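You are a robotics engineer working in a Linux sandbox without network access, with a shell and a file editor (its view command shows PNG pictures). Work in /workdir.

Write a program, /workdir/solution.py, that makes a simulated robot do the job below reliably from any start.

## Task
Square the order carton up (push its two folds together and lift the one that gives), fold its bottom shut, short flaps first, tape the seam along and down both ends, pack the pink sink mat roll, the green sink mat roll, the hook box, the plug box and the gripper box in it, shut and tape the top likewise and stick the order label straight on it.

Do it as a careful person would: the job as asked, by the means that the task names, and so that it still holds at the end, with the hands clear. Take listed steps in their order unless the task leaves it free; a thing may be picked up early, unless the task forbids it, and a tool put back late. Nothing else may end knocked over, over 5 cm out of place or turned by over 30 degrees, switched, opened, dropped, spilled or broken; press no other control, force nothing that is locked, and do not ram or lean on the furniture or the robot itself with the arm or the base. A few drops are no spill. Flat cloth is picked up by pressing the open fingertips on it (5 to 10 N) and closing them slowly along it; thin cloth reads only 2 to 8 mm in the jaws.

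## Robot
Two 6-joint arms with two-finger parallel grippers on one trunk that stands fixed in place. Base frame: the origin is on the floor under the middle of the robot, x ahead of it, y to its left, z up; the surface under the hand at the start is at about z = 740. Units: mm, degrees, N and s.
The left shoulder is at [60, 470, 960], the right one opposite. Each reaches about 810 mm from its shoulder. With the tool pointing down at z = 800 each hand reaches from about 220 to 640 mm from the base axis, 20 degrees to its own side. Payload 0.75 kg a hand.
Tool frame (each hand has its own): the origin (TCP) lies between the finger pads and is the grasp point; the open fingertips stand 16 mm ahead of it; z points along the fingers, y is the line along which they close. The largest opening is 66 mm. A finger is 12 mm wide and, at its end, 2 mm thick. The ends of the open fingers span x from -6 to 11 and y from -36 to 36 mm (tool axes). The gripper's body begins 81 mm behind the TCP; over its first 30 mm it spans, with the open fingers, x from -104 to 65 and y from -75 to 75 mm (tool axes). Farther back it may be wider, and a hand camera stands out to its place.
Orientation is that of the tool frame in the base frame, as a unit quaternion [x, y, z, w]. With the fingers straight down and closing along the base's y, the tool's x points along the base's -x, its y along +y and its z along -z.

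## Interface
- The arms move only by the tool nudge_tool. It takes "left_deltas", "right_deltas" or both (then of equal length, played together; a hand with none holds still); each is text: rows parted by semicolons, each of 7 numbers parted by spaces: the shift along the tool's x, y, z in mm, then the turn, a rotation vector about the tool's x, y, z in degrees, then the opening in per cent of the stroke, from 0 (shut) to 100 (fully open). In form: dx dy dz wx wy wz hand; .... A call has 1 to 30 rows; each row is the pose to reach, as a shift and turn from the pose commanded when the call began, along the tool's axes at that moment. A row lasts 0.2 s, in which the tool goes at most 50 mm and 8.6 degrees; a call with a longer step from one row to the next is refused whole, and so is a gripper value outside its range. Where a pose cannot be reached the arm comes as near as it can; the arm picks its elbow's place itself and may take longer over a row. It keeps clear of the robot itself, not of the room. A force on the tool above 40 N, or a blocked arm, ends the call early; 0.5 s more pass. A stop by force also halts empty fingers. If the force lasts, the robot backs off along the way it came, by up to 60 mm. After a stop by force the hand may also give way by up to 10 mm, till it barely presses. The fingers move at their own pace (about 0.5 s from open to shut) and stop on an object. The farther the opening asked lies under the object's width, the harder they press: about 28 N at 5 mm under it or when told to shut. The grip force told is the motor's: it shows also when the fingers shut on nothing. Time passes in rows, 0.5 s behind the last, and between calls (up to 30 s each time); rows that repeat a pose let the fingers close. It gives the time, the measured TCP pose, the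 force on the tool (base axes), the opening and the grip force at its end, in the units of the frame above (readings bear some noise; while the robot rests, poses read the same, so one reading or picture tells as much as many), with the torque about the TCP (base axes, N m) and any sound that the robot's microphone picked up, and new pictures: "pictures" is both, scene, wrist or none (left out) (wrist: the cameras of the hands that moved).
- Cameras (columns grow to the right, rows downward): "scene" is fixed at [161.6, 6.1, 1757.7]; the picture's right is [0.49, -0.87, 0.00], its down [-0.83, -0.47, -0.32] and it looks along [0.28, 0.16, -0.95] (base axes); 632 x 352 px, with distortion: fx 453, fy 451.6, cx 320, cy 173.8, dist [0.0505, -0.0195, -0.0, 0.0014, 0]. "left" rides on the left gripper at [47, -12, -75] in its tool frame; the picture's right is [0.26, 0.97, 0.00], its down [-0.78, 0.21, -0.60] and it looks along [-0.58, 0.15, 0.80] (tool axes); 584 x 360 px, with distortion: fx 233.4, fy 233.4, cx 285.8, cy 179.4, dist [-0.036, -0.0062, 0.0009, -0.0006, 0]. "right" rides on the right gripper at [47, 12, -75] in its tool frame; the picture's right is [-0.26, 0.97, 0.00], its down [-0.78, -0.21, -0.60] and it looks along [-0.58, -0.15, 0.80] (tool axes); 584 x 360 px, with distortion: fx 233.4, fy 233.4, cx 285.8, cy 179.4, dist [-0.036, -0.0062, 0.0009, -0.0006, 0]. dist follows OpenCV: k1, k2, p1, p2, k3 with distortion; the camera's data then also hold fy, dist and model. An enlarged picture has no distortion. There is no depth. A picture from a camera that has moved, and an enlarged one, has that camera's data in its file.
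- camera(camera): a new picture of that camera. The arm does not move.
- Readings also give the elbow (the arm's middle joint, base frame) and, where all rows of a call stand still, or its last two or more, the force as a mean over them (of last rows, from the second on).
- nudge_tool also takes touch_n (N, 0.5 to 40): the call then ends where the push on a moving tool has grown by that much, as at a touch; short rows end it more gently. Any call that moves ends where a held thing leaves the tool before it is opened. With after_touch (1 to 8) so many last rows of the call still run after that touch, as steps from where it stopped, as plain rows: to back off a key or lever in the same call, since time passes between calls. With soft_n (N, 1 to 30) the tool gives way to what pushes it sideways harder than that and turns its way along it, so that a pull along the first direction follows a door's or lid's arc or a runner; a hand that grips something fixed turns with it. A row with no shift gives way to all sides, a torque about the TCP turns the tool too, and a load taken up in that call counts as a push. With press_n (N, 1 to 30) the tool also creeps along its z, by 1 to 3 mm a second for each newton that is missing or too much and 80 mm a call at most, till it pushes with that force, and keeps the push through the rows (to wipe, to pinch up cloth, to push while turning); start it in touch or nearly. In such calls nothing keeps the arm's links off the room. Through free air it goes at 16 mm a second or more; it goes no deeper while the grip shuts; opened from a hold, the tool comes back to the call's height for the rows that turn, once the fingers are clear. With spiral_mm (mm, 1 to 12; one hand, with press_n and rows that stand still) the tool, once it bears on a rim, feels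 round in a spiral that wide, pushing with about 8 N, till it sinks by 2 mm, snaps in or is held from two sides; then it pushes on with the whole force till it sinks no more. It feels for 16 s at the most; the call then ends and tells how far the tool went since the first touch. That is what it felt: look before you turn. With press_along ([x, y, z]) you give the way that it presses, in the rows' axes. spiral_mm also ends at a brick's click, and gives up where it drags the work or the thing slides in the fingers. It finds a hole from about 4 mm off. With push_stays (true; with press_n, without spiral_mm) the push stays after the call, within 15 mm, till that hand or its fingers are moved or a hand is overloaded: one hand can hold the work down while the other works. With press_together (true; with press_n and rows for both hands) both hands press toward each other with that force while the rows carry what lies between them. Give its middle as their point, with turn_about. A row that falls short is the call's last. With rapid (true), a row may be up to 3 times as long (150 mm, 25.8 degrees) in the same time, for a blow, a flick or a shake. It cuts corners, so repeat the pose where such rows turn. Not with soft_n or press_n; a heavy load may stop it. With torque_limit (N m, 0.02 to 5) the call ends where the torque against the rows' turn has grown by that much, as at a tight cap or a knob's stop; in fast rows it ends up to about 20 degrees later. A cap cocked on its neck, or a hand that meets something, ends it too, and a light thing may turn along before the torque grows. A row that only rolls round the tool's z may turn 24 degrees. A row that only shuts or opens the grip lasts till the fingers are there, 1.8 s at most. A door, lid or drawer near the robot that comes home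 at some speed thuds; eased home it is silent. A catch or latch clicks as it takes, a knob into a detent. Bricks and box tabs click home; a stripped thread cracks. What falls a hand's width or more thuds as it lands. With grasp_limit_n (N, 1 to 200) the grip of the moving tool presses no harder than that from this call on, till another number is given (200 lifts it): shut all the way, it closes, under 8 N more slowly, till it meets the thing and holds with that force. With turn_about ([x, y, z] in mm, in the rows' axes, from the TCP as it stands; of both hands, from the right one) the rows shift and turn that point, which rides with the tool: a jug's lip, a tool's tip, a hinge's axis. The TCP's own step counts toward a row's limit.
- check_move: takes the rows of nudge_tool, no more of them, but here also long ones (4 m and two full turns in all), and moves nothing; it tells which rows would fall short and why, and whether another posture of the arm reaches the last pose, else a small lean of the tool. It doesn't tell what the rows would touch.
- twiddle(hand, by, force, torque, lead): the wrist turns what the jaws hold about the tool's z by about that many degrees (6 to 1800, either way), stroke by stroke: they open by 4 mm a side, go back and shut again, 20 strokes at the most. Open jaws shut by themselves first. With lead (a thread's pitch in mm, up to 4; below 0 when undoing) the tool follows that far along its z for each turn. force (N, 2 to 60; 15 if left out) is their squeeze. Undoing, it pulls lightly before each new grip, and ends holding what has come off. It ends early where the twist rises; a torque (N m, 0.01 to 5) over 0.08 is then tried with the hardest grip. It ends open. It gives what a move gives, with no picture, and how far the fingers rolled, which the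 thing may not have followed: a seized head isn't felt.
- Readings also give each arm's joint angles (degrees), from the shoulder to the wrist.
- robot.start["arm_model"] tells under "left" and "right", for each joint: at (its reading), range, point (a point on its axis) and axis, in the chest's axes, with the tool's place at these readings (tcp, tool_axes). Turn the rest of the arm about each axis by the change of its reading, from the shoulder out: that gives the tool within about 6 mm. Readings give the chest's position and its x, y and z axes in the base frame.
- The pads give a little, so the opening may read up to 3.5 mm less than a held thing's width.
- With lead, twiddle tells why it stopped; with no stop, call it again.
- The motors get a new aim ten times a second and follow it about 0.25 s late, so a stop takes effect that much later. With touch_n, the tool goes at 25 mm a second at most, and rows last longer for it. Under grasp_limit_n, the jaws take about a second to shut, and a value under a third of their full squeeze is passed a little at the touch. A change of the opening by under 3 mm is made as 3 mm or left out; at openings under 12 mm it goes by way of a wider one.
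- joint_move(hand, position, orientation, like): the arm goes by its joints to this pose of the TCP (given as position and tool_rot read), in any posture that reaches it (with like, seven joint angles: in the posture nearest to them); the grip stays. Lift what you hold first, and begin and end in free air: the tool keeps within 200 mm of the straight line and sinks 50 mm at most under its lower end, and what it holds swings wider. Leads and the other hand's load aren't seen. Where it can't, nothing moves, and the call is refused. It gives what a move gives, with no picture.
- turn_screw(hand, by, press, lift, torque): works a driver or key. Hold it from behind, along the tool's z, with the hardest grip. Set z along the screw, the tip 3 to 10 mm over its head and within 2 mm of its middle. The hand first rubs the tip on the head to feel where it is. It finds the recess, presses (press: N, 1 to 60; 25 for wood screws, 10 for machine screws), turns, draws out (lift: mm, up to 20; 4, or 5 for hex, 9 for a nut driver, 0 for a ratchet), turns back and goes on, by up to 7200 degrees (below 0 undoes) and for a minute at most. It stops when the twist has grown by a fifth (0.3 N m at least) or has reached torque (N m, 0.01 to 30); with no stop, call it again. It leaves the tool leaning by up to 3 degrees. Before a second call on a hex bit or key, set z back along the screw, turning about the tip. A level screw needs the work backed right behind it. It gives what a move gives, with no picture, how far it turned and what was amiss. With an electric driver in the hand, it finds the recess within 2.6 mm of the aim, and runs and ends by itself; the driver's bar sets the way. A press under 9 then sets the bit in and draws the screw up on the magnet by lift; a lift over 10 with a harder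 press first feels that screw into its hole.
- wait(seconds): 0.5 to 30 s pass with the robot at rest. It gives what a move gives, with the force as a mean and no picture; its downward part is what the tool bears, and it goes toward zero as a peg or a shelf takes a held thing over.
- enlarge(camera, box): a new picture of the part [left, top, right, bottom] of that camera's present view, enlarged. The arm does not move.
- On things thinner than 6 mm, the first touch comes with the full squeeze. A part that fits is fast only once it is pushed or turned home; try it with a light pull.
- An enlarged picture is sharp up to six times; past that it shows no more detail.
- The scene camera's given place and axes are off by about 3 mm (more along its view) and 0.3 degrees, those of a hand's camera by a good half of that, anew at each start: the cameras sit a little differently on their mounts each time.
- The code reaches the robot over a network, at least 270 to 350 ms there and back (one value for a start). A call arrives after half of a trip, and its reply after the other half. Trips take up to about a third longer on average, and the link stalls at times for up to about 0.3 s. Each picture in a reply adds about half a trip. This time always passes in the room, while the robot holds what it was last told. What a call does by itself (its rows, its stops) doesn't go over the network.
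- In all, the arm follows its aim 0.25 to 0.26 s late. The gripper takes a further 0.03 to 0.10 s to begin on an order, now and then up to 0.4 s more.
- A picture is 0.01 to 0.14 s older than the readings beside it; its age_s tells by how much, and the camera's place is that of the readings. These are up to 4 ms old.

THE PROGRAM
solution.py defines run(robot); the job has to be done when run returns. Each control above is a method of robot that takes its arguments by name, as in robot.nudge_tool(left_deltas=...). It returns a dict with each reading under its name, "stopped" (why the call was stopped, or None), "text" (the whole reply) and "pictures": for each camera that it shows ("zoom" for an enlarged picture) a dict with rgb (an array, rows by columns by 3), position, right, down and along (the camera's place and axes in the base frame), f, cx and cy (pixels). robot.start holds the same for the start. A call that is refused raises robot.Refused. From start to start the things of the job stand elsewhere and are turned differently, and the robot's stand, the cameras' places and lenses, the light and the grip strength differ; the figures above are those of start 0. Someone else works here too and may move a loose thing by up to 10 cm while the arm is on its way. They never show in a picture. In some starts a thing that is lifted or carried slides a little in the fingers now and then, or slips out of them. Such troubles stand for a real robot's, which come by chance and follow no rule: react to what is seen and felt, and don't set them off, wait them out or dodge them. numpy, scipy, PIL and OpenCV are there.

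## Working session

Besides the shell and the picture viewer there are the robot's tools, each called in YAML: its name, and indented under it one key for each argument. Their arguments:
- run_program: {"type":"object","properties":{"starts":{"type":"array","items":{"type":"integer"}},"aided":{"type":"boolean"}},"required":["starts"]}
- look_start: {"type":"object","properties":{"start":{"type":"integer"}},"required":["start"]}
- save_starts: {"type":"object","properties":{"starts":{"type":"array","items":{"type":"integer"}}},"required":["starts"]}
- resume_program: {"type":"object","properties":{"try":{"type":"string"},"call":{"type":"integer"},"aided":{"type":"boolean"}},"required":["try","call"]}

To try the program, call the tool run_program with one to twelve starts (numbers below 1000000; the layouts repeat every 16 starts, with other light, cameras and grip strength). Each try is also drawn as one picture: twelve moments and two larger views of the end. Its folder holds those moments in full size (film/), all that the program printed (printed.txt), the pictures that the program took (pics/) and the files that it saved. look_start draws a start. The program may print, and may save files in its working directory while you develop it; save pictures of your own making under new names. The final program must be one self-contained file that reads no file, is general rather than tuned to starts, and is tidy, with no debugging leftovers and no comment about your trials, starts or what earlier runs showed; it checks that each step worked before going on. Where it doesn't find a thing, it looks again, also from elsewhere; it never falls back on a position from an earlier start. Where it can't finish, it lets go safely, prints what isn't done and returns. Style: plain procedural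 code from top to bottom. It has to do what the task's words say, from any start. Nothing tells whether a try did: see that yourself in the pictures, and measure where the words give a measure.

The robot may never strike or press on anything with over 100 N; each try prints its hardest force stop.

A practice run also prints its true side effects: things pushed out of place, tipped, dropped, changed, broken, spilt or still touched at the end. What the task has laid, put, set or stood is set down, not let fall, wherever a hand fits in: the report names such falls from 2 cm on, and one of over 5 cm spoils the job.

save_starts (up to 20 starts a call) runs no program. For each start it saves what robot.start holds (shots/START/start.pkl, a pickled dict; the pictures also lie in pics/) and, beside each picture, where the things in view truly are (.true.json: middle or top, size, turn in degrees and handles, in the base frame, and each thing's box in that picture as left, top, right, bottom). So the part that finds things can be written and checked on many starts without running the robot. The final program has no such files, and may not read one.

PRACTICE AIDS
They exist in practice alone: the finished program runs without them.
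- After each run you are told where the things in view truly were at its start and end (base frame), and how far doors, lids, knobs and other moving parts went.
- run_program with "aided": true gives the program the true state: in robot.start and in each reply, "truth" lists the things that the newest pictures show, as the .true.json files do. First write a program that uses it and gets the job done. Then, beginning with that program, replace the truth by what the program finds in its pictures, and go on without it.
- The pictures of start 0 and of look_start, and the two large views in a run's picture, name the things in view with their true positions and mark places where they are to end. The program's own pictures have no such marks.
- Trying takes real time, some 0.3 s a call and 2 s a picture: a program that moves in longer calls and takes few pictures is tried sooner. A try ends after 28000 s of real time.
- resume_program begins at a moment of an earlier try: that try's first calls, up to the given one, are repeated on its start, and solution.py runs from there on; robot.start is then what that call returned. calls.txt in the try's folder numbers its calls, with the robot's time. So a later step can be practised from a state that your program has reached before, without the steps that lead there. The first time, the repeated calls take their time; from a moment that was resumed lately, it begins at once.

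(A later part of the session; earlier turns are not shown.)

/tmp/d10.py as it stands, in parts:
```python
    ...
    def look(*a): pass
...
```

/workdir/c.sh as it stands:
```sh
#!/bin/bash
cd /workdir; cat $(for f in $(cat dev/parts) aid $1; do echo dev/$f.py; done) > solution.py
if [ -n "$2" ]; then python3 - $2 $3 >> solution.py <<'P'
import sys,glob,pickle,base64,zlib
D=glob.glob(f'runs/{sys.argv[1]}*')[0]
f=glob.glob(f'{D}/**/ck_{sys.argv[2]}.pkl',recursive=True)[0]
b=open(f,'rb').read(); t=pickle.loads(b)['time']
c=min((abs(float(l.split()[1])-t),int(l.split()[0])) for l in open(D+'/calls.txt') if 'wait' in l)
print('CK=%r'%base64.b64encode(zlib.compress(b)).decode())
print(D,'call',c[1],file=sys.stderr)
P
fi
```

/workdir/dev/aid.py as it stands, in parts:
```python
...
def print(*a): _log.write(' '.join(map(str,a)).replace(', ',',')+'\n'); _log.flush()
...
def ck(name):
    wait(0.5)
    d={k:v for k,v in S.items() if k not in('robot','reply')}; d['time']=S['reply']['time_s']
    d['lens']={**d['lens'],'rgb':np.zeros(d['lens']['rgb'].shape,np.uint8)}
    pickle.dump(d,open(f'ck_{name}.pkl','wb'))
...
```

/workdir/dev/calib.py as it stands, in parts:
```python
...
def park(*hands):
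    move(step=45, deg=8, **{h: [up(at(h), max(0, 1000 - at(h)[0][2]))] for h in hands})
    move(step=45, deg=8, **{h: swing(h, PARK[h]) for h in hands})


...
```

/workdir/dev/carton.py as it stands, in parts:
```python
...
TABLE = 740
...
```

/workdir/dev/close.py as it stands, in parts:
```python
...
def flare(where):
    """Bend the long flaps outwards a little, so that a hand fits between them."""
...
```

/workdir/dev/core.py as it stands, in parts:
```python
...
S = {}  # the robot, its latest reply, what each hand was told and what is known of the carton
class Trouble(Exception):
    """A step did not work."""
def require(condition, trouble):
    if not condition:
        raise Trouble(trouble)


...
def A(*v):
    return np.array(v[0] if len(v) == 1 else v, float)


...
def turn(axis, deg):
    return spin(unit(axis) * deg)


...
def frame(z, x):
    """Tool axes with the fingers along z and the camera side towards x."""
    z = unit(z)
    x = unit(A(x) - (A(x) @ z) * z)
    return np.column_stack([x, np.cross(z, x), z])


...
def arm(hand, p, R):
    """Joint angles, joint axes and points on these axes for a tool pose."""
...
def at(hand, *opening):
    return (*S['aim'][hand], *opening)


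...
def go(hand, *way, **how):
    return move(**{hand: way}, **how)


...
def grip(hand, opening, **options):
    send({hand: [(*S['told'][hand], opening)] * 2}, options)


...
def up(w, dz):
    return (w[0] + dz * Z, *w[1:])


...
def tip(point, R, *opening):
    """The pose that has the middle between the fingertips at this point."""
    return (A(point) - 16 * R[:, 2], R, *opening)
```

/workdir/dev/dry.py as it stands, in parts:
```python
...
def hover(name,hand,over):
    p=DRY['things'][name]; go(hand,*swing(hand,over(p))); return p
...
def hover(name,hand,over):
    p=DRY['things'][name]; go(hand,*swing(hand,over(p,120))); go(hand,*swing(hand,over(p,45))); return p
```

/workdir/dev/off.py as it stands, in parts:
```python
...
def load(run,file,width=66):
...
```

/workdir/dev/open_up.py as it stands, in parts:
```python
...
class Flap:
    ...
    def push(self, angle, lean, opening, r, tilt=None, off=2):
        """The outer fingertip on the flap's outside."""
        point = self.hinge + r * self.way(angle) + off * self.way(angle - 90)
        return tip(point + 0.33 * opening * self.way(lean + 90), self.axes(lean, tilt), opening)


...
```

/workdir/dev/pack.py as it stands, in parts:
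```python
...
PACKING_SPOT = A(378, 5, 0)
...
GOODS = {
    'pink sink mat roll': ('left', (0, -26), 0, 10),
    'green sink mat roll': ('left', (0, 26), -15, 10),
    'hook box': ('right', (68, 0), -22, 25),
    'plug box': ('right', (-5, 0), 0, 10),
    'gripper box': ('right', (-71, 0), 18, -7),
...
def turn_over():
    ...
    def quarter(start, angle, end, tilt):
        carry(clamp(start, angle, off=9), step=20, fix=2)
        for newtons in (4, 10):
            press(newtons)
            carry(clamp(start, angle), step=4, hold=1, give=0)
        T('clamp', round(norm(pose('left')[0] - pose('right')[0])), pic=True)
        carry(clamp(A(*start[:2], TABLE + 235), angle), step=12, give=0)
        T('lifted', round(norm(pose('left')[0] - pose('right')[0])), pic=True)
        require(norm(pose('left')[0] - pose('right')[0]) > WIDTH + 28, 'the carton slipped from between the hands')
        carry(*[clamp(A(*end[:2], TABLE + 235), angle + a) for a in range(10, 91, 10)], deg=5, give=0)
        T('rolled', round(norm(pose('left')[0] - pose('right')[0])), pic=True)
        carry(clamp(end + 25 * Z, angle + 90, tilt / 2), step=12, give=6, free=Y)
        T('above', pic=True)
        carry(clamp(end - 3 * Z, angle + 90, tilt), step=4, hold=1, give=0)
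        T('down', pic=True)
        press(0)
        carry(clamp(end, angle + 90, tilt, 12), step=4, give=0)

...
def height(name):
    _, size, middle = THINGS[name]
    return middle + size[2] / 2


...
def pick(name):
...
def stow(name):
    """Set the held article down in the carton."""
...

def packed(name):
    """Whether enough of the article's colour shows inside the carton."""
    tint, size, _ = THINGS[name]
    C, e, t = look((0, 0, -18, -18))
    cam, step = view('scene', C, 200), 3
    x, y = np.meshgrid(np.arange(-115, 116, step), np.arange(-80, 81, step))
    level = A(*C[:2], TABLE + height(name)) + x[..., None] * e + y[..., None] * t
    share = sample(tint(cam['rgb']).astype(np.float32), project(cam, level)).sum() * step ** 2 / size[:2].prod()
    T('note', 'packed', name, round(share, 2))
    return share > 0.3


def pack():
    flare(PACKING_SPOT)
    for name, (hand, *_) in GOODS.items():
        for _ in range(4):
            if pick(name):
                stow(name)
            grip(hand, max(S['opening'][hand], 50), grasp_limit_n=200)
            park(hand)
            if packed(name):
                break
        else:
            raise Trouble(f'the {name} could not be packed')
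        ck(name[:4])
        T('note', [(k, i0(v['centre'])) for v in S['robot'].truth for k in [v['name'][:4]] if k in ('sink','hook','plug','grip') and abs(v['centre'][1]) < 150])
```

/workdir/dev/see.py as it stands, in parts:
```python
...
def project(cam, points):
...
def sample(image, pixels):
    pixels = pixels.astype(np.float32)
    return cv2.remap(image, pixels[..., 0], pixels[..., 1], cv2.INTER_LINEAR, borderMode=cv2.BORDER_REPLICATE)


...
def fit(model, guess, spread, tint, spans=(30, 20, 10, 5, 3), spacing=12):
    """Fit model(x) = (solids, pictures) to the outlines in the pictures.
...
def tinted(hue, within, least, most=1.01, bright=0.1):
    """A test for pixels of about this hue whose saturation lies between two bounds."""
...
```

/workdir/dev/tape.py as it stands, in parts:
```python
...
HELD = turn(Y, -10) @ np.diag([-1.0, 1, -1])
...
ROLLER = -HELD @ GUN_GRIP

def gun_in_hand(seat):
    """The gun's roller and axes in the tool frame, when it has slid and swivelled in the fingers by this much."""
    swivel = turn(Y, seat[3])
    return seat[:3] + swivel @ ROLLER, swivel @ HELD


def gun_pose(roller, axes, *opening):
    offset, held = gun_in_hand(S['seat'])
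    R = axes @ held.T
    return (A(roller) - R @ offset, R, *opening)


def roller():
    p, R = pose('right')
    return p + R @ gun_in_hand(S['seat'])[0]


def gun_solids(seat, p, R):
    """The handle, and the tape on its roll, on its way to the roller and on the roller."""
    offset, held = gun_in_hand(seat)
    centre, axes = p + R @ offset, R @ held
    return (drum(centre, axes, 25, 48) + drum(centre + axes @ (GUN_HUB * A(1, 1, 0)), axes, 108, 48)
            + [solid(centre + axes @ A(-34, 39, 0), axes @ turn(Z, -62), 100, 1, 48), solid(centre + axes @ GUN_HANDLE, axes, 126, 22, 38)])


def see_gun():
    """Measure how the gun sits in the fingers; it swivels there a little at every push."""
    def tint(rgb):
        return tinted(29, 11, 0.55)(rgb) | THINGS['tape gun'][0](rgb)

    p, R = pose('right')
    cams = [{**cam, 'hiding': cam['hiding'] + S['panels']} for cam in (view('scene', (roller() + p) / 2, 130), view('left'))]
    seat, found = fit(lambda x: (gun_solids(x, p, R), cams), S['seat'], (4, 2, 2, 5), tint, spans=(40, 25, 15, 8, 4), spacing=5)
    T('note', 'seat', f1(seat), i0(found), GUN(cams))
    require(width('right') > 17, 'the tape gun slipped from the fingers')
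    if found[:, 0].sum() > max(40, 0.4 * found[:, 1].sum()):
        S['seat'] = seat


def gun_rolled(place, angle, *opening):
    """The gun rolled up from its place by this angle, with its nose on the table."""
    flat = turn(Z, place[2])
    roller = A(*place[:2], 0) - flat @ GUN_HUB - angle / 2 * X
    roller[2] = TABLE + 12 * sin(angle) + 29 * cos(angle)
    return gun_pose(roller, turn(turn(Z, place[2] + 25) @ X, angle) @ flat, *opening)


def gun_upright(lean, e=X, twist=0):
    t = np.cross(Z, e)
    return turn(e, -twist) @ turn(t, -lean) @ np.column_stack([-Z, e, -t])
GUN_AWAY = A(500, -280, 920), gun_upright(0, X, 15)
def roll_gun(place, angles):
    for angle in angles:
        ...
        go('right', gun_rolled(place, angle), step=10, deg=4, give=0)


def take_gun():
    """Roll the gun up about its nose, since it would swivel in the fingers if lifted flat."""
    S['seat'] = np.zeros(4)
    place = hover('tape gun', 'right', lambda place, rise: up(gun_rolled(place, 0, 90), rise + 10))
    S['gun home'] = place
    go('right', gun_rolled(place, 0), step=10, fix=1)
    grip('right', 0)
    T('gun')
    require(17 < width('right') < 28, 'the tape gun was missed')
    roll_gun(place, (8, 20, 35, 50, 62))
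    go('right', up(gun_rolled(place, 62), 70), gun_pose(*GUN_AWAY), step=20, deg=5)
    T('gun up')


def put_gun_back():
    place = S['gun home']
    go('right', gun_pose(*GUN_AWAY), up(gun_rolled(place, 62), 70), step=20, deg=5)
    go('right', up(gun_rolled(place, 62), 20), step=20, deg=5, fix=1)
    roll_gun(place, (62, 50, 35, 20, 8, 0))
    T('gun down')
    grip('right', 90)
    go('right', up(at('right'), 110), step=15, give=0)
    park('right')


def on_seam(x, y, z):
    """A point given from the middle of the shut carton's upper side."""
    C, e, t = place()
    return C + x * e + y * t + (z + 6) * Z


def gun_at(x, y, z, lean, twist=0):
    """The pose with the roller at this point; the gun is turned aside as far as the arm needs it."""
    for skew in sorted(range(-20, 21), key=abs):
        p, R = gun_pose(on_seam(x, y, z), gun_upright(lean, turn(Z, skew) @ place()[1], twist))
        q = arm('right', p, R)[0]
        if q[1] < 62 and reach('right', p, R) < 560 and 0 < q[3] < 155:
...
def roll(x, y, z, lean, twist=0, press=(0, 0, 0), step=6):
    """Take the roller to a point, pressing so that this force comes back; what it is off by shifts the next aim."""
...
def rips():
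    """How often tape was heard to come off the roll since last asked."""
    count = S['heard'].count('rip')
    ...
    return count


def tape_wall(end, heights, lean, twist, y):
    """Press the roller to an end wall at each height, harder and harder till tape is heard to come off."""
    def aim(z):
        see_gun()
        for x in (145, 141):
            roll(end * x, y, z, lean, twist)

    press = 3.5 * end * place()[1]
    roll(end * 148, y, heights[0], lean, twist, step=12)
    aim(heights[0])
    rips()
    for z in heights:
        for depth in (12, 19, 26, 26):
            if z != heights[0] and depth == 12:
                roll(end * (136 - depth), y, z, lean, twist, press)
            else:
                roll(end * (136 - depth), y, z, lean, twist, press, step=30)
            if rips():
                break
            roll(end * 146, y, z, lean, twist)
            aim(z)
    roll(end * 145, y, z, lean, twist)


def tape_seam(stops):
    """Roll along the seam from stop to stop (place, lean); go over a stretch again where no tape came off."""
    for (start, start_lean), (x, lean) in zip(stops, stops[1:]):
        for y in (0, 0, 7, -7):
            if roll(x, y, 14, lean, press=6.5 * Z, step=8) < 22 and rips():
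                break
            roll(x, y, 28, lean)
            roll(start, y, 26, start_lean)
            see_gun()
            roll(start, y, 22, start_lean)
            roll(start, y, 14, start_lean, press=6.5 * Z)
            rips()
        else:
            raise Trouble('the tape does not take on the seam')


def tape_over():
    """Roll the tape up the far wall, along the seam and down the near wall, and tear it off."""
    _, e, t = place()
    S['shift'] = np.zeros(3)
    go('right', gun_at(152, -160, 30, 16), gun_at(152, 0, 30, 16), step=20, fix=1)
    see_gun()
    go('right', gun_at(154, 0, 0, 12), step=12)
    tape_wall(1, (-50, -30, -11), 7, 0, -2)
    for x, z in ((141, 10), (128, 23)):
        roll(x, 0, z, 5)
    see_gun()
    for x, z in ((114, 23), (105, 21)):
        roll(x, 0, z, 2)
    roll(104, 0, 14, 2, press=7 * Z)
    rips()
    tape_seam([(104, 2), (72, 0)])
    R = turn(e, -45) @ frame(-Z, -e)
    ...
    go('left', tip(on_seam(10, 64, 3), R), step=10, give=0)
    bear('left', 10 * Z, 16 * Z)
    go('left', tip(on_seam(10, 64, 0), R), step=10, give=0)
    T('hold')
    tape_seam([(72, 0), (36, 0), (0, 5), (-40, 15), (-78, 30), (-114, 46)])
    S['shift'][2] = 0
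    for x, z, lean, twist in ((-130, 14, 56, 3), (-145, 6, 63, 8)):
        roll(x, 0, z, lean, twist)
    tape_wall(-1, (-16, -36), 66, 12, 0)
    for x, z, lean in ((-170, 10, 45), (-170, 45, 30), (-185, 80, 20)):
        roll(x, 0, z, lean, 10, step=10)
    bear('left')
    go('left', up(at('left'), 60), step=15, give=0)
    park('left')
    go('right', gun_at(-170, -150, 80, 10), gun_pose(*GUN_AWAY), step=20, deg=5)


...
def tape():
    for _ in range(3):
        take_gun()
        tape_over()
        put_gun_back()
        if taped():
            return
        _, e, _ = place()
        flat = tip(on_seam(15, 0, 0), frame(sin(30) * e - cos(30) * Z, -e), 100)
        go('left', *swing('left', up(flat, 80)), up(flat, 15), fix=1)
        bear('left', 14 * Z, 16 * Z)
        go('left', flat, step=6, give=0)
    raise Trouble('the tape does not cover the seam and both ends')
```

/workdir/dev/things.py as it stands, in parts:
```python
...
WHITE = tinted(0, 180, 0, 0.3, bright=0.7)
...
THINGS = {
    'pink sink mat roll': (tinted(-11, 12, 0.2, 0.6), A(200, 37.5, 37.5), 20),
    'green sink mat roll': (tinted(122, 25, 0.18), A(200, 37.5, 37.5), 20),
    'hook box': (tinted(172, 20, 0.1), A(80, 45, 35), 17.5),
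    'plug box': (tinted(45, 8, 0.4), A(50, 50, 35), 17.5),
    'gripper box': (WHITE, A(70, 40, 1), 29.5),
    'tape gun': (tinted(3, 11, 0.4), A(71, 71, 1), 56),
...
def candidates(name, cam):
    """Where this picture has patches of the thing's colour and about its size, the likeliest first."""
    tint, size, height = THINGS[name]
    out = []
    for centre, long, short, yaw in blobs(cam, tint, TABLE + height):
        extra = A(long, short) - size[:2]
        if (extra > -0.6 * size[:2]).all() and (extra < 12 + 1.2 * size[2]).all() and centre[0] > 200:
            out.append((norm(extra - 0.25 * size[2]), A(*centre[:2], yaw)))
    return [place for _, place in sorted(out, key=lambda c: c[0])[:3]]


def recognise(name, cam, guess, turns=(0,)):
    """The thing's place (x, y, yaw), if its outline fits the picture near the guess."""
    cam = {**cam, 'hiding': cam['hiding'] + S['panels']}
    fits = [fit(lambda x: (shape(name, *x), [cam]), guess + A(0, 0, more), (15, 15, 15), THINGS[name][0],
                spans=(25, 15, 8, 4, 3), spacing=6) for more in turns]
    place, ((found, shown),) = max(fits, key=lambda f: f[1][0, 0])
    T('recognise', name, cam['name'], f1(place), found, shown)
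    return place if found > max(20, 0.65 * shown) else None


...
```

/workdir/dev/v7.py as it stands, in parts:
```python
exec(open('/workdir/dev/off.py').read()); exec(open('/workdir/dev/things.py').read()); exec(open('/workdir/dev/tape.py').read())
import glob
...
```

View /workdir/pics/m.png

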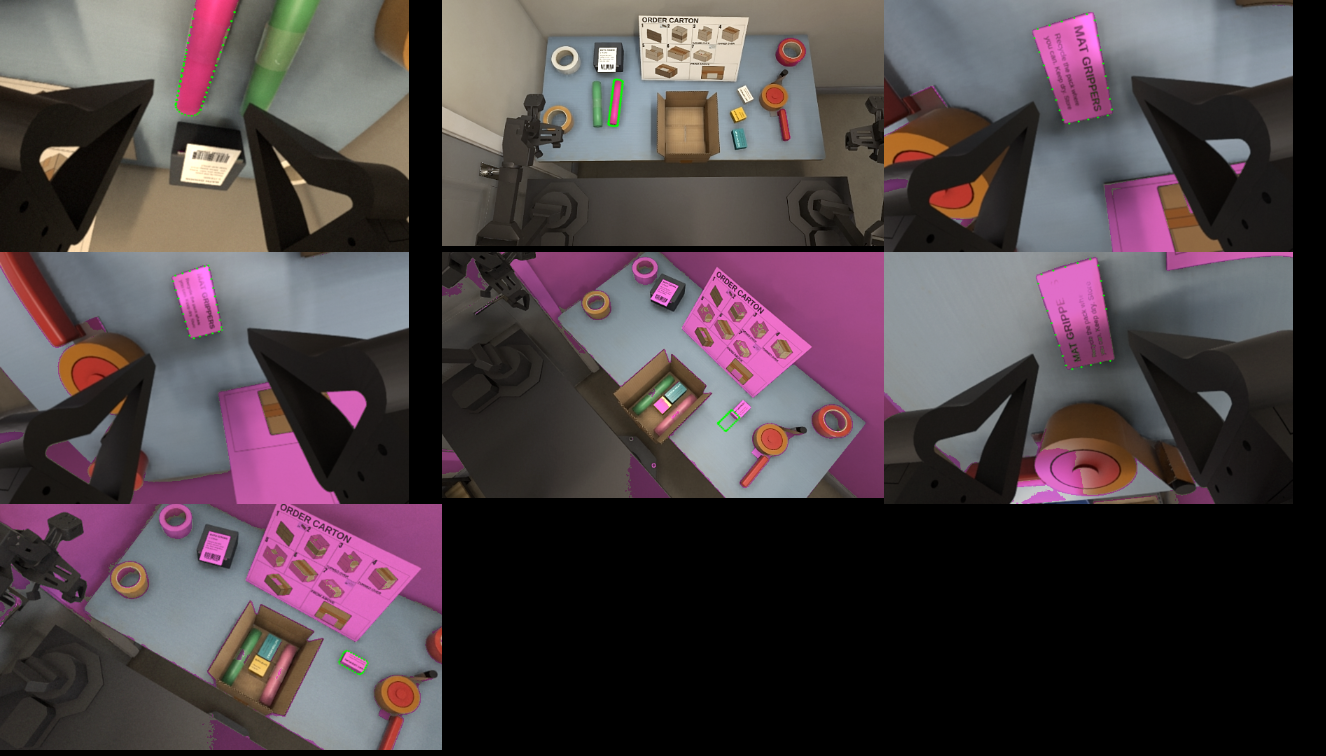

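```bash
cd /workdir; python3 - <<'E'
s=open('dev/things.py').read()
s=s.replace("(tinted(-11, 12, 0.2, 0.6), A(200","(tinted(-7, 19, 0.18, 0.62), A(200")
s=s.replace("'gripper box': (WHITE, A(70, 40, 1), 29.5),","'gripper box': (tinted(30, 80, 0, 0.3, bright=0.36), A(70, 40, 30), 15),")
s=s.replace("tinted(45, 8, 0.4)","tinted(47, 10, 0.3)")
s=s.replace("found > max(20, 0.65 * shown)","found > max(15, 0.65 * shown)")
s=s.replace("""    T('recognise', name, cam['name'], f1(place), found, shown)
""","""    T('recognise', name, cam['name'], f1(place), found, shown, SEEN(name, cam, guess, turns))
""")
s=s.replace("(extra < 12 + 1.2 * size[2]).all() and centre[0] > 200:","(extra < 12 + 1.2 * size[2]).all() and 220 < centre[0] < 800 and abs(centre[1]) < 560:")
open('dev/things.py','w').write(s)

s=open('dev/tape.py').read()
old=s[s.index("def gun_in_hand"):s.index("def roller")]
s=s.replace(old,'''def gun_in_hand(seat):
    """The gun's roller and axes in the tool frame, when it has slid, swivelled and pried the fingers apart by this much."""
    turned = turn(Z, seat[4]) @ turn(Y, seat[3])
    return seat[:3] + turned @ ROLLER, turned @ HELD


def gun_pose(roller, axes, *opening):
    R = axes @ (turn(Y, S['seat'][3]) @ HELD).T
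    return (A(roller) - R @ gun_in_hand(S['seat'])[0], R, *opening)


''')
old=s[s.index("def see_gun"):s.index("def gun_rolled")]
s=s.replace(old,'''def see_gun():
    """Measure how the gun sits in the fingers; it shifts there a little at every push."""
    def tint(rgb):
        return tinted(29, 11, 0.55)(rgb) | THINGS['tape gun'][0](rgb)

    def share(result):
        return result[1][:, 0].sum() / (result[1][:, 1].sum() + 40)

    def seated(swivel, pry):
        return fit(lambda x: (gun_solids(x, p, R), cams), S['seat'] + A(0, 0, 0, swivel, pry), (4, 2, 2, 5, 5), tint,
                   spans=(40, 25, 15, 8, 4), spacing=5)

    require(width('right') > 17, 'the tape gun slipped from the fingers')
    p, R = pose('right')
    cams = [{**cam, 'hiding': cam['hiding'] + S['panels']} for cam in (view('scene', (roller() + p) / 2, 150), view('left'), view('right'))]
    best = seated(0, 0)
    if share(best) < 0.4:
        best = max([best] + [seated(swivel, pry) for swivel in range(-36, 37, 12) for pry in (0, 10)], key=share)
    T('note', 'seat', f1(best[0]), i0(best[1]), GUN(cams))
    if share(best) > 0.25:
        S['seat'] = best[0]


''')
s=s.replace("S['seat'] = np.zeros(4)","S['seat'] = np.zeros(5)")
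open('dev/tape.py','w').write(s)
open('dev/aid.py','a').write('''_seen=[]
def SEEN(name,cam,guess,turns):
    _seen.append((name,{**cam,'rgb':cv2.imencode('.jpg',np.clip(cam['rgb']/S['gains'][cam['name']],0,255).astype(np.uint8),[1,97])[1]},guess,turns,S['gains'][cam['name']],S['robot'].truth)); pickle.dump(_seen,open('seen.pkl','wb')); return ''
''')
E
cat > /tmp/v2.py <<'E'
exec(open('/workdir/dev/off.py').read())
def f1(v): return np.round(A(v),1).tolist()
def i0(v): return np.round(v).astype(int).tolist()
def GUN(c): return ''
def T(*a,**k): print(*a[2:],end=' ')
def width(h): return 21
for run,ks in (('082_start10',(0,1,2)),('082_start0',(0,3,4,5,6,7))):
    g=pickle.load(open(f'/workdir/runs/{run}/gun.pkl','rb')); S['seat']=np.zeros(5)
    for k in ks:
        cams,(p,R),tr,seat,S['panels']=g[k]
        pose=lambda h:(p,R)
        view=lambda n,*a:{**cams[n!='scene'],'rgb':cams[n!='scene']['rgb'].astype(np.float32)} if n!='right' else {**cams[0],'along':-cams[0]['along'],'cx':1e5}
        t0=time.time(); see_gun(); o,H=gun_in_hand(S['seat']); G=tr['red tape gun']
        print('handle err',i0(o+H@A(-230,33,0)-R.T@(A(G['handles'][0])-p)),'centre err',i0(o+H@A(-141.5,51,0)-R.T@(A(G['centre'])-p)),'%.1fs'%(time.time()-t0))
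print(i0(arm('left',*tip(A(429,91-16,896),frame(-Y,Z)))[0]),i0(arm('right',*tip(A(441,-103,896),frame(Y,Z)))[0]))
E
python3 /tmp/v2.py; grep -h -E "^(clamp|lifted|rolled|above|down t)" runs/082_start{5,11}/log.txt | grep -v "^down.*u\[[0-9-]*,[0-9-]*,-[1-4][0-9]" | sed 's/||.*//; s/ u\[[^]]*\]//g; s/ w66//g' | cut -c1-120 | head -12
```

```text
[-3.9, -1.4, 0.5, 27.0, 1.3] [[34, 120], [40, 64], [0, 0]]  handle err [-2, -3, -4] centre err [2, 1, -9] 5.6s
[-5.4, -1.2, 0.7, 29.7, 1.3] [[27, 104], [56, 93], [0, 0]]  handle err [-4, -1, -6] centre err [1, 1, -6] 5.4s
[-7.2, -1.4, 0.8, 24.3, -2.6] [[32, 113], [67, 101], [0, 0]]  handle err [-5, -2, -5] centre err [0, 1, -6] 5.5s
[-6.6, -0.4, 1.0, 2.9, 0.2] [[86, 151], [101, 219], [0, 0]]  handle err [-4, -9, 4] centre err [1, -8, -1] 0.4s
[-8.5, 0.5, 2.2, 8.1, 8.2] [[55, 110], [0, 0], [0, 0]]  handle err [-3, 2, 2] centre err [0, -9, 4] 5.4s
[-13.7, 0.8, 1.9, 21.7, 17.6] [[80, 172], [0, 0], [0, 0]]  handle err [-9, 3, -1] centre err [-2, -11, 9] 5.8s
[-12.6, 0.8, 3.1, 15.9, 16.9] [[66, 126], [0, 0], [0, 0]]  handle err [-4, 1, 5] centre err [1, -5, 5] 5.5s
[-11.8, 0.8, 3.9, 17.6, 16.4] [[58, 118], [0, 0], [0, 0]]  handle err [-3, 1, 5] centre err [2, -4, 5] 5.4s
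[-13.4, 0.4, 3.8, 20.1, 19.5] [[62, 134], [0, 0], [0, 0]]  handle err [-6, 2, 3] centre err [0, -8, 7] 5.5s
[-26, 53, 93, -112, 76, -31] [22, 53, 94, 108, 78, 32]
clamp 211 t=578 |l p[425,89,895] m[1,1,0] F[-3,19,1] |r p[424,-122,898] m[-1,1,3] F[-4,-18,1] 
lifted 211 t=581 |l p[424,90,969] m[0,1,-6] F[4,13,-4] |r p[422,-122,973] m[-2,1,-2] F[1,-14,-4] 
rolled 211 t=588 |l p[424,89,977] m[0,0,2] F[-1,15,0] |r p[422,-122,974] m[-2,1,-1] F[3,-14,-3] 
above t=590 |l p[426,88,910] m[2,0,1] F[-3,18,2] |r p[424,-122,908] m[-1,0,-1] F[-5,-17,2] 
down t=593 |l p[426,88,883] m[1,0,2] F[-2,18,4] |r p[424,-123,881] m[0,0,0] F[-5,-18,1] 
clamp 211 t=602 |l p[479,90,885] m[2,1,1] F[-5,19,4] |r p[476,-121,881] m[-1,2,-3] F[0,-17,-1] 
lifted 211 t=605 |l p[478,90,975] m[1,2,0] F[6,15,-2] |r p[475,-121,971] m[-3,2,-4] F[4,-14,-4] 
rolled 211 t=611 |l p[352,111,973] m[-6,1,-2] F[1,14,-2] |r p[356,-100,969] m[-2,1,-6] F[4,-11,-3] 
above t=615 |l p[356,110,852] m[-2,0,-2] F[-5,18,3] |r p[362,-101,851] m[4,0,-3] F[-3,-18,3] 
down t=618 |l p[358,109,831] m[0,-1,2] F[-4,19,1] |r p[363,-102,828] m[5,-2,0] F[2,-21,-3] 
clamp 210 t=748 |l p[417,81,899] m[-1,-2,4] F[2,11,4] |r p[451,-126,896] m[2,0,1] F[0,-14,4] 
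lifted 210 t=751 |l p[414,82,973] m[-3,0,-2] F[2,11,-4] |r p[449,-125,971] m[0,2,-4] F[4,-12,-4] 
```

```bash
cd /workdir; python3 - <<'E'
s=open('dev/tape.py').read()
s=s.replace("if share(best) < 0.4:","if share(best) < 0.28:").replace("if share(best) > 0.25:","if share(best) > 0.22:")
old=s[s.index("def take_gun"):s.index("def on_seam")]
s=s.replace(old,'''def take_gun():
    """Roll the gun up about its nose, since it would swivel in the fingers if lifted flat; tells whether it sits well."""
    S['seat'] = np.zeros(5)
    for _ in range(3):
        place = hover('tape gun', 'right', lambda place, rise: up(gun_rolled(place, 0, 90), rise + 10))
        S.setdefault('gun home', place)
        go('right', gun_rolled(place, 0), step=10, fix=1)
        grip('right', 0)
        T('gun')
        if 17 < width('right') < 28:
            break
        go('right', up(gun_rolled(place, 0, 90), 3), up(gun_rolled(place, 0), 110), step=15, hold=1, give=0)
        park('right')
    else:
        raise Trouble('the tape gun was missed')
    roll_gun(place, (8, 20, 35, 50, 62))
    go('right', up(gun_rolled(place, 62), 70), gun_pose(*GUN_AWAY), step=20, deg=5)
    T('gun up')
    see_gun()
    return abs(S['seat'][3] - 3) < 12


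def put_gun_back():
    place = S['gun home']
    go('right', gun_pose(*GUN_AWAY), step=20, deg=5)
    see_gun()
    go('right', up(gun_rolled(place, 62), 70), step=20, deg=5)
    go('right', up(gun_rolled(place, 62), 20), step=20, deg=5, fix=1)
    roll_gun(place, (62, 50, 35, 20, 8, 0))
    T('gun down')
    grip('right', 90)
    go('right', up(at('right'), 110), step=15, give=0)
    park('right')


''')
old=s[s.index("def tape_wall"):s.index("def tape_seam")]
s=s.replace(old,'''def tape_wall(end, z, lean, twist=0, depths=(12, 19, 26, 26)):
    """Push the roller against an end wall, deeper and deeper till tape is heard to come off."""
    for depth in depths:
        roll(end * 147, 0, z, lean, twist, step=10)
        see_gun()
        for x in (145, 141):
            roll(end * x, 0, z, lean, twist)
        rips()
        roll(end * (136 - depth), 0, z, lean, twist, 3.5 * end * place()[1], step=30)
        if rips():
            return


''')
s=s.replace("""    tape_wall(1, (-50, -30, -11), 7, 0, -2)
    for x, z in ((141, 10), (128, 23)):""","""    tape_wall(1, -50, 7)
    for z in (-30, -11):
        roll(124, 0, z, 7, press=3.5 * e)
        if not rips():
            tape_wall(1, z, 7)
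    for x, z in ((145, -11), (141, 10), (128, 23)):""")
s=s.replace("""    tape_wall(-1, (-16, -36), 66, 12, 0)
    for x, z, lean in ((-170, 10, 45)""","""    tape_wall(-1, -18, 66, 12)
    tape_wall(-1, -38, 66, 12, (14, 22))
    tape_wall(-1, -48, 66, 12, (16,))
    for x, z, lean in ((-148, -40, 66), (-170, 10, 45)""")
s=s.replace("""        take_gun()
        tape_over()
""","""        for _ in range(3):
            if take_gun():
                break
            put_gun_back()
        else:
            take_gun()
        tape_over()
""")
open('dev/tape.py','w').write(s)
s=open('dev/pack.py').read()
s=s.replace("for newtons in (4, 10):","for newtons in (1, 4, 7, 10):")
old=s[s.index("def packed"):s.index("        ck(name[:4])")]
s=s.replace(old,'''def showing(name):
    """How much of the article's colour shows inside the carton, as a share of its size."""
    tint, size, _ = THINGS[name]
    C, e, t = look((0, 0, -18, -18))
    cam, step = view('scene', C, 200), 3
    x, y = np.meshgrid(np.arange(-115, 116, step), np.arange(-80, 81, step))
    level = A(*C[:2], TABLE + height(name)) + x[..., None] * e + y[..., None] * t
    share = sample(tint(cam['rgb']).astype(np.float32), project(cam, level)).sum() * step ** 2 / size[:2].prod()
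    T('note', 'packed', name, round(share, 2))
    return share


def pack():
    flare(PACKING_SPOT)
    for name, (hand, *_) in GOODS.items():
        before = showing(name)
        for _ in range(4):
            if pick(name):
                stow(name)
            grip(hand, max(S['opening'][hand], 50), grasp_limit_n=200)
            park(hand)
            if showing(name) > before + 0.3:
                break
        else:
            raise Trouble(f'the {name} could not be packed')
''')
open('dev/pack.py','w').write(s)
E
grep -h "packed" runs/082_start{0,11}/log.txt | tr '\n' ';'; ./c.sh full
```

```text
note packed pink sink mat roll 0.91;note packed green sink mat roll 0.86;note packed hook box 1.08;note packed plug box 1.14;note packed pink sink mat roll 0.9;note packed green sink mat roll 0.91;note packed hook box 1.07;note packed plug box 0.36;
```

run_program:
  starts: [0,5,10,11]
  aided: true

```text
start 0: the program ran to its end; ended at 1360 s after 801 calls; force stops 0; side effects: order carton back top is still touched; order carton front top is still touched; picture: runs/083_start0/film.png
truly, at the start (base frame, mm): sink mat roll middle [434.0, 317.0, 760.0], turned -169.0 degrees; order carton inside top [395.0, 120.0, 828.0], turned -90.0 degrees; sink mat roll middle [459.0, 410.0, 760.0], turned 176.0 degrees; hook box middle [349.0, -274.0, 757.0], turned 10.0 degrees; plug box middle [463.0, -256.0, 757.0], turned -83.0 degrees; gripper box middle [543.0, -245.0, 755.0], turned 88.0 degrees; order label middle [657.0, 324.0, 815.0], turned -77.0 degrees; order carton left bottom flap middle [350.0, 155.0, 749.0], turned to 0.0 degrees (shut 90.0, open 0.0); order carton back bottom flap middle [346.0, -50.0, 752.0],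 turned to 0.0 degrees (shut 90.0, open 0.0); order carton left wall middle [440.0, 155.0, 749.0], turned to 2.0 degrees (shut 90.0, open 0.0); order carton front bottom flap middle [346.0, 120.0, 742.0], turned to 0.0 degrees (shut 90.0, open 0.0); order carton back wall middle [440.0, -50.0, 752.0], turned to 178.0 degrees (shut 90.0, open 0.0); order carton left top flap middle [530.0, 155.0, 749.0], turned to 0.0 degrees (shut 90.0, open 0.0); order carton front top flap middle [534.0, 120.0, 742.0], turned to 0.0 degrees (shut 90.0, open 0.0); order carton back top flap middle [534.0, -50.0, 752.0], turned to 0.0 degrees (shut 90.0, open 0.0); stock tape roll middle [430.0, 530.0, 764.0], turned -90.0 degrees
truly, at the end (base frame, mm): order label middle [657.0, 324.0, 815.0], turned -77.0 degrees; order carton front top flap middle [412.0, 36.0, 843.0], turned to 90.2 degrees (shut 90.0, open 0.0); order carton back top flap middle [405.0, -51.0, 843.0], turned to 90.3 degrees (shut 90.0, open 0.0); order carton right top flap middle [487.0, -16.0, 839.0], turned to 90.0 degrees (shut 90.0, open 0.0); order carton left top flap middle [330.0, 1.0, 839.0], turned to 90.0 degrees (shut 90.0, open 0.0); order carton back wall middle [401.0, -94.0, 792.0], turned to 90.9 degrees (shut 90.0, open 0.0); order carton back bottom flap middle [405.0, -51.0, 742.0], turned to 90.0 degrees (shut 90.0, open 0.0); order carton right wall middle [530.0, -20.0, 792.0], turned to 89.1 degrees (shut 90.0, open 0.0); order carton left wall middle [287.0, 4.0, 792.0], turned to 89.1 degrees (shut 90.0, open 0.0); red tape gun middle [370.0, -260.0, 769.0], turned 18.0 degrees; leaflet middle [720.0, -24.0, 873.0], turned -93.0 degrees; label feeder middle [682.0, 330.0, 777.0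], turned -77.0 degrees
truly, parts that move: order carton left bottom flap turns from 90 (shut) to 0 (open) degrees: 0 at the start, 0 to 126.2 on the way, 89.7 at the end; order carton back bottom flap turns from 90 (shut) to 0 (open) degrees: 0 at the start, -108.6 to 90.3 on the way, 90 at the end; order carton left wall turns from 90 (shut) to 0 (open) degrees: 2 at the start, 2 to 135 on the way, 89.1 at the end; order carton front bottom flap turns from 90 (shut) to 0 (open) degrees: 0 at the start, -105 to 90.3 on the way, 90 at the end; order carton back wall turns from 90 (shut) to 0 (open) degrees: 178 at the start, 45 to 178 on the way, 90.9 at the end; order carton left top flap turns from 90 (shut) to 0 (open) degrees: 0 at the start, 0 to 120.1 on the way, 90 at the end; order carton front top flap turns from 90 (shut) to 0 (open) degrees: 0 at the start, -105.1 to 90.3 on the way, 90.2 at the end; order carton back top flap turns from 90 (shut) to 0 (open) degrees: 0 at the start, -110.5 to 90.3 on the way, 90.3 at the end

start 5: the program ran to its end; ended at 1720 s after 967 calls; force stops 0; side effects: none; picture: runs/083_start5/film.png
truly, at the start (base frame, mm): sink mat roll middle [510.0, 293.0, 760.0], turned -5.0 degrees; order carton inside top [356.0, 105.0, 828.0], turned -85.0 degrees; sink mat roll middle [503.0, 373.0, 760.0], turned 5.0 degrees; hook box middle [347.0, -226.0, 757.0], turned 8.0 degrees; plug box middle [450.0, -229.0, 757.0], turned 22.0 degrees; gripper box middle [541.0, -266.0, 755.0], turned 25.0 degrees; order label middle [687.0, 328.0, 815.0], turned -90.0 degrees; order carton back bottom flap middle [321.0, -68.0, 752.0], turned to 0.0 degrees (shut 90.0, open 0.0); order carton back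 wall middle [415.0, -60.0, 752.0], turned to 178.0 degrees (shut 90.0, open 0.0); order carton left wall middle [398.0, 144.0, 749.0], turned to 2.0 degrees (shut 90.0, open 0.0); order carton left bottom flap middle [308.0, 136.0, 749.0], turned to 0.0 degrees (shut 90.0, open 0.0); order carton front bottom flap middle [307.0, 101.0, 742.0], turned to 0.0 degrees (shut 90.0, open 0.0); order carton left top flap middle [487.0, 151.0, 749.0], turned to 0.0 degrees (shut 90.0, open 0.0); order carton back top flap middle [508.0, -53.0, 752.0], turned to 0.0 degrees (shut 90.0, open 0.0); order carton front top flap middle [494.0, 117.0, 742.0], turned to 0.0 degrees (shut 90.0, open 0.0); stock tape roll middle [430.0, 530.0, 764.0], turned -90.0 degrees
truly, at the end (base frame, mm): order carton middle [413.0, 73.0, 792.0], turned -6.0 degrees; order label middle [410.0, 33.0, 845.0], turned -94.0 degrees; door lever middle [139.0, 672.0, 1021.0], turned to -0.0 degrees (shut 0.0, open 40.0); stock tape roll middle [430.0, 530.0, 764.0], turned -90.0 degrees; red tape gun middle [479.0, -395.0, 769.0], turned 1.0 degrees
truly, parts that move: order carton back bottom flap turns from 90 (shut) to 0 (open) degrees: 0 at the start, -108 to 90.3 on the way, 90 at the end; order carton back wall turns from 90 (shut) to 0 (open) degrees: 178 at the start, 45 to 178 on the way, 90.6 at the end; order carton left wall turns from 90 (shut) to 0 (open) degrees: 2 at the start, 2 to 135 on the way, 89.4 at the end; order carton left bottom flap turns from 90 (shut) to 0 (open) degrees: 0 at the start, 0 to 125.3 on the way, 89.7 at the end; order carton front bottom flap turns from 90 (shut) to 0 (open) degrees: 0 at the start, -105.2 to 90.3 on the way, 90 at the end; order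 carton left top flap turns from 90 (shut) to 0 (open) degrees: 0 at the start, 0 to 120.4 on the way, 90 at the end; order carton back top flap turns from 90 (shut) to 0 (open) degrees: 0 at the start, -108.4 to 90.3 on the way, 90.1 at the end; order carton front top flap turns from 90 (shut) to 0 (open) degrees: 0 at the start, -106.1 to 90.3 on the way, 90.3 at the end

start 10: the program ran to its end; ended at 1370 s after 771 calls; force stops 0; side effects: order carton back bottom is still touched; order carton front bottom is still touched; order gun is still touched; picture: runs/083_start10/film.png
truly, at the start (base frame, mm): order carton middle [437.0, 93.0, 742.0], turned -95.0 degrees; sink mat roll middle [448.0, 290.0, 760.0], turned -10.0 degrees; order carton inside top [393.0, 97.0, 828.0], turned -95.0 degrees; sink mat roll middle [461.0, 385.0, 760.0], turned 14.0 degrees; hook box middle [349.0, -243.0, 757.0], turned -4.0 degrees; plug box middle [450.0, -241.0, 757.0], turned -7.0 degrees; gripper box middle [528.0, -228.0, 755.0], turned 0.0 degrees; order label middle [642.0, 360.0, 815.0], turned -96.0 degrees; order carton left bottom flap middle [350.0, 135.0, 749.0], turned to 0.0 degrees (shut 90.0, open 0.0); order carton left wall middle [440.0, 128.0, 749.0], turned to 2.0 degrees (shut 90.0, open 0.0); order carton back bottom flap middle [330.0, -69.0, 752.0], turned to 0.0 degrees (shut 90.0, open 0.0); order carton front bottom flap middle [344.0, 100.0, 742.0], turned to 0.0 degrees (shut 90.0, open 0.0); order carton back wall middle [424.0, -76.0, 752.0], turned to 178.0 degrees (shut 90.0, open 0.0); order carton left top flap middle [530.0, 121.0, 749.0], turned to 0.0 degrees (shut 90.0, open 0.0); stock tape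 roll middle [430.0, 530.0, 764.0], turned -90.0 degrees; order carton front top flap middle [531.0, 86.0, 742.0], turned to 0.0 degrees (shut 90.0, open 0.0)
truly, at the end (base frame, mm): order carton middle [396.0, 64.0, 876.0], turned 175.0 degrees; sink mat roll middle [450.0, 301.0, 760.0], turned -10.0 degrees; order carton inside top [388.0, -22.0, 921.0], turned 175.0 degrees; sink mat roll middle [461.0, 385.0, 760.0], turned 14.0 degrees; hook box middle [349.0, -243.0, 757.0], turned -4.0 degrees; plug box middle [450.0, -241.0, 757.0], turned -7.0 degrees; gripper box middle [532.0, -228.0, 755.0], turned 0.0 degrees; order label middle [642.0, 360.0, 815.0], turned -96.0 degrees; order carton front bottom flap middle [392.0, 21.0, 927.0], turned to 90.3 degrees (shut 90.0, open 0.0); order carton back bottom flap middle [383.0, -66.0, 927.0], turned to 90.3 degrees (shut 90.0, open 0.0); order carton left bottom flap middle [466.0, -29.0, 923.0], turned to 90.0 degrees (shut 90.0, open 0.0); order carton right bottom flap middle [309.0, -16.0, 923.0], turned to 90.0 degrees (shut 90.0, open 0.0); red tape gun middle [554.0, -99.0, 952.0], turned -71.0 degrees; order carton back wall middle [380.0, -109.0, 876.0], turned to 90.5 degrees (shut 90.0, open 0.0); order carton left wall middle [509.0, -33.0, 876.0], turned to 89.5 degrees (shut 90.0, open 0.0); order carton right wall middle [266.0, -12.0, 876.0], turned to 89.5 degrees (shut 90.0, open 0.0)
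truly, parts that move: order carton left bottom flap turns from 90 (shut) to 0 (open) degrees: 0 at the start, 0 to 124 on the way, 90 at the end; order carton left wall turns from 90 (shut) to 0 (open) degrees: 2 at the start, 2 to 135 on the way, 89.5 at the end; order carton back bottom flap turns from 90 (shut) to 0 (open) degrees: 0 at the start, -106.1 to 90.3 on the way, 90.3 at the end; order carton front bottom flap turns from 90 (shut) to 0 (open) degrees: 0 at the start, -106.5 to 90.3 on the way, 90.3 at the end; order carton back wall turns from 90 (shut) to 0 (open) degrees: 178 at the start, 45 to 178 on the way, 90.5 at the end; order carton left top flap turns from 90 (shut) to 0 (open) degrees: 0 at the start, 0 to 0 on the way, -0 at the end; order carton front top flap turns from 90 (shut) to 0 (open) degrees: 0 at the start, -0.5 to 3.7 on the way, -0.3 at the end; door lever turns from 0 (shut) to 40 (open) degrees: -0 at the start, -0 to -0 on the way, -0 at the end

start 11: the program ran to its end; ended at 1250 s after 713 calls; force stops 0; side effects: order carton right top is still touched; picture: runs/083_start11/film.png
truly, at the start (base frame, mm): sink mat roll middle [519.0, 307.0, 760.0], turned -176.0 degrees; order carton inside top [412.0, 128.0, 828.0], turned -99.0 degrees; sink mat roll middle [452.0, 393.0, 760.0], turned -2.0 degrees; hook box middle [375.0, -235.0, 757.0], turned -18.0 degrees; plug box middle [500.0, -243.0, 757.0], turned 11.0 degrees; gripper box middle [581.0, -220.0, 755.0], turned -1.0 degrees; order label middle [717.0, 344.0, 815.0], turned -72.0 degrees; order carton back bottom flap middle [337.0, -33.0, 752.0], turned to 0.0 degrees (shut 90.0, open 0.0); order carton back wall middle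 [430.0, -47.0, 752.0], turned to 178.0 degrees (shut 90.0, open 0.0); order carton back top flap middle [522.0, -62.0, 752.0], turned to 0.0 degrees (shut 90.0, open 0.0); order carton left bottom flap middle [373.0, 169.0, 749.0], turned to 0.0 degrees (shut 90.0, open 0.0); order carton front bottom flap middle [363.0, 135.0, 742.0], turned to 0.0 degrees (shut 90.0, open 0.0); order carton left wall middle [462.0, 155.0, 749.0], turned to 2.0 degrees (shut 90.0, open 0.0); order carton left top flap middle [550.0, 141.0, 749.0], turned to 0.0 degrees (shut 90.0, open 0.0); order carton front top flap middle [549.0, 106.0, 742.0], turned to 0.0 degrees (shut 90.0, open 0.0); red tape gun middle [536.0, -372.0, 769.0], turned 5.0 degrees
truly, at the end (base frame, mm): order carton middle [416.0, 67.0, 792.0], turned -5.0 degrees; sink mat roll middle [402.0, -76.0, 768.0], turned 175.0 degrees; order carton inside top [409.0, -19.0, 748.0], turned -5.0 degrees; sink mat roll middle [407.0, 45.0, 767.0], turned -5.0 degrees; hook box middle [470.0, -28.0, 765.0], turned -6.0 degrees; plug box middle [403.0, -22.0, 761.0], turned -6.0 degrees; gripper box middle [344.0, -10.0, 762.0], turned 174.0 degrees; order label middle [717.0, 344.0, 815.0], turned -72.0 degrees; order carton front top flap middle [419.0, 103.0, 867.0], turned to -55.6 degrees (shut 90.0, open 0.0); order carton right top flap middle [489.0, -26.0, 829.0], turned to 103.0 degrees (shut 90.0, open 0.0); order carton front bottom flap middle [412.0, 24.0, 742.0], turned to 90.0 degrees (shut 90.0, open 0.0); order carton left top flap middle [331.0, -13.0, 837.0], turned to 93.3 degrees (shut 90.0, open 0.0); order carton back top flap middle [400.0, -142.0, 866.0], turned to -57.4 degrees (shut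 90.0, open 0.0); order carton right bottom flap middle [488.0, -26.0, 745.0], turned to 89.7 degrees (shut 90.0, open 0.0); order carton left bottom flap middle [331.0, -13.0, 745.0], turned to 89.7 degrees (shut 90.0, open 0.0); order carton right wall middle [531.0, -29.0, 792.0], turned to 89.4 degrees (shut 90.0, open 0.0)
truly, parts that move: order carton back bottom flap turns from 90 (shut) to 0 (open) degrees: 0 at the start, -110.5 to 90.3 on the way, 90 at the end; order carton back wall turns from 90 (shut) to 0 (open) degrees: 178 at the start, 45 to 178 on the way, 90.6 at the end; order carton back top flap turns from 90 (shut) to 0 (open) degrees: 0 at the start, -110.1 to 1.3 on the way, -57.4 at the end; order carton left bottom flap turns from 90 (shut) to 0 (open) degrees: 0 at the start, 0 to 125.9 on the way, 89.7 at the end; order carton front bottom flap turns from 90 (shut) to 0 (open) degrees: 0 at the start, -105.7 to 90.3 on the way, 90 at the end; order carton left wall turns from 90 (shut) to 0 (open) degrees: 2 at the start, 2 to 135 on the way, 89.4 at the end; order carton left top flap turns from 90 (shut) to 0 (open) degrees: 0 at the start, -0.7 to 123.9 on the way, 93.3 at the end; order carton front top flap turns from 90 (shut) to 0 (open) degrees: 0 at the start, -107 to 6.2 on the way, -55.6 at the end
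```

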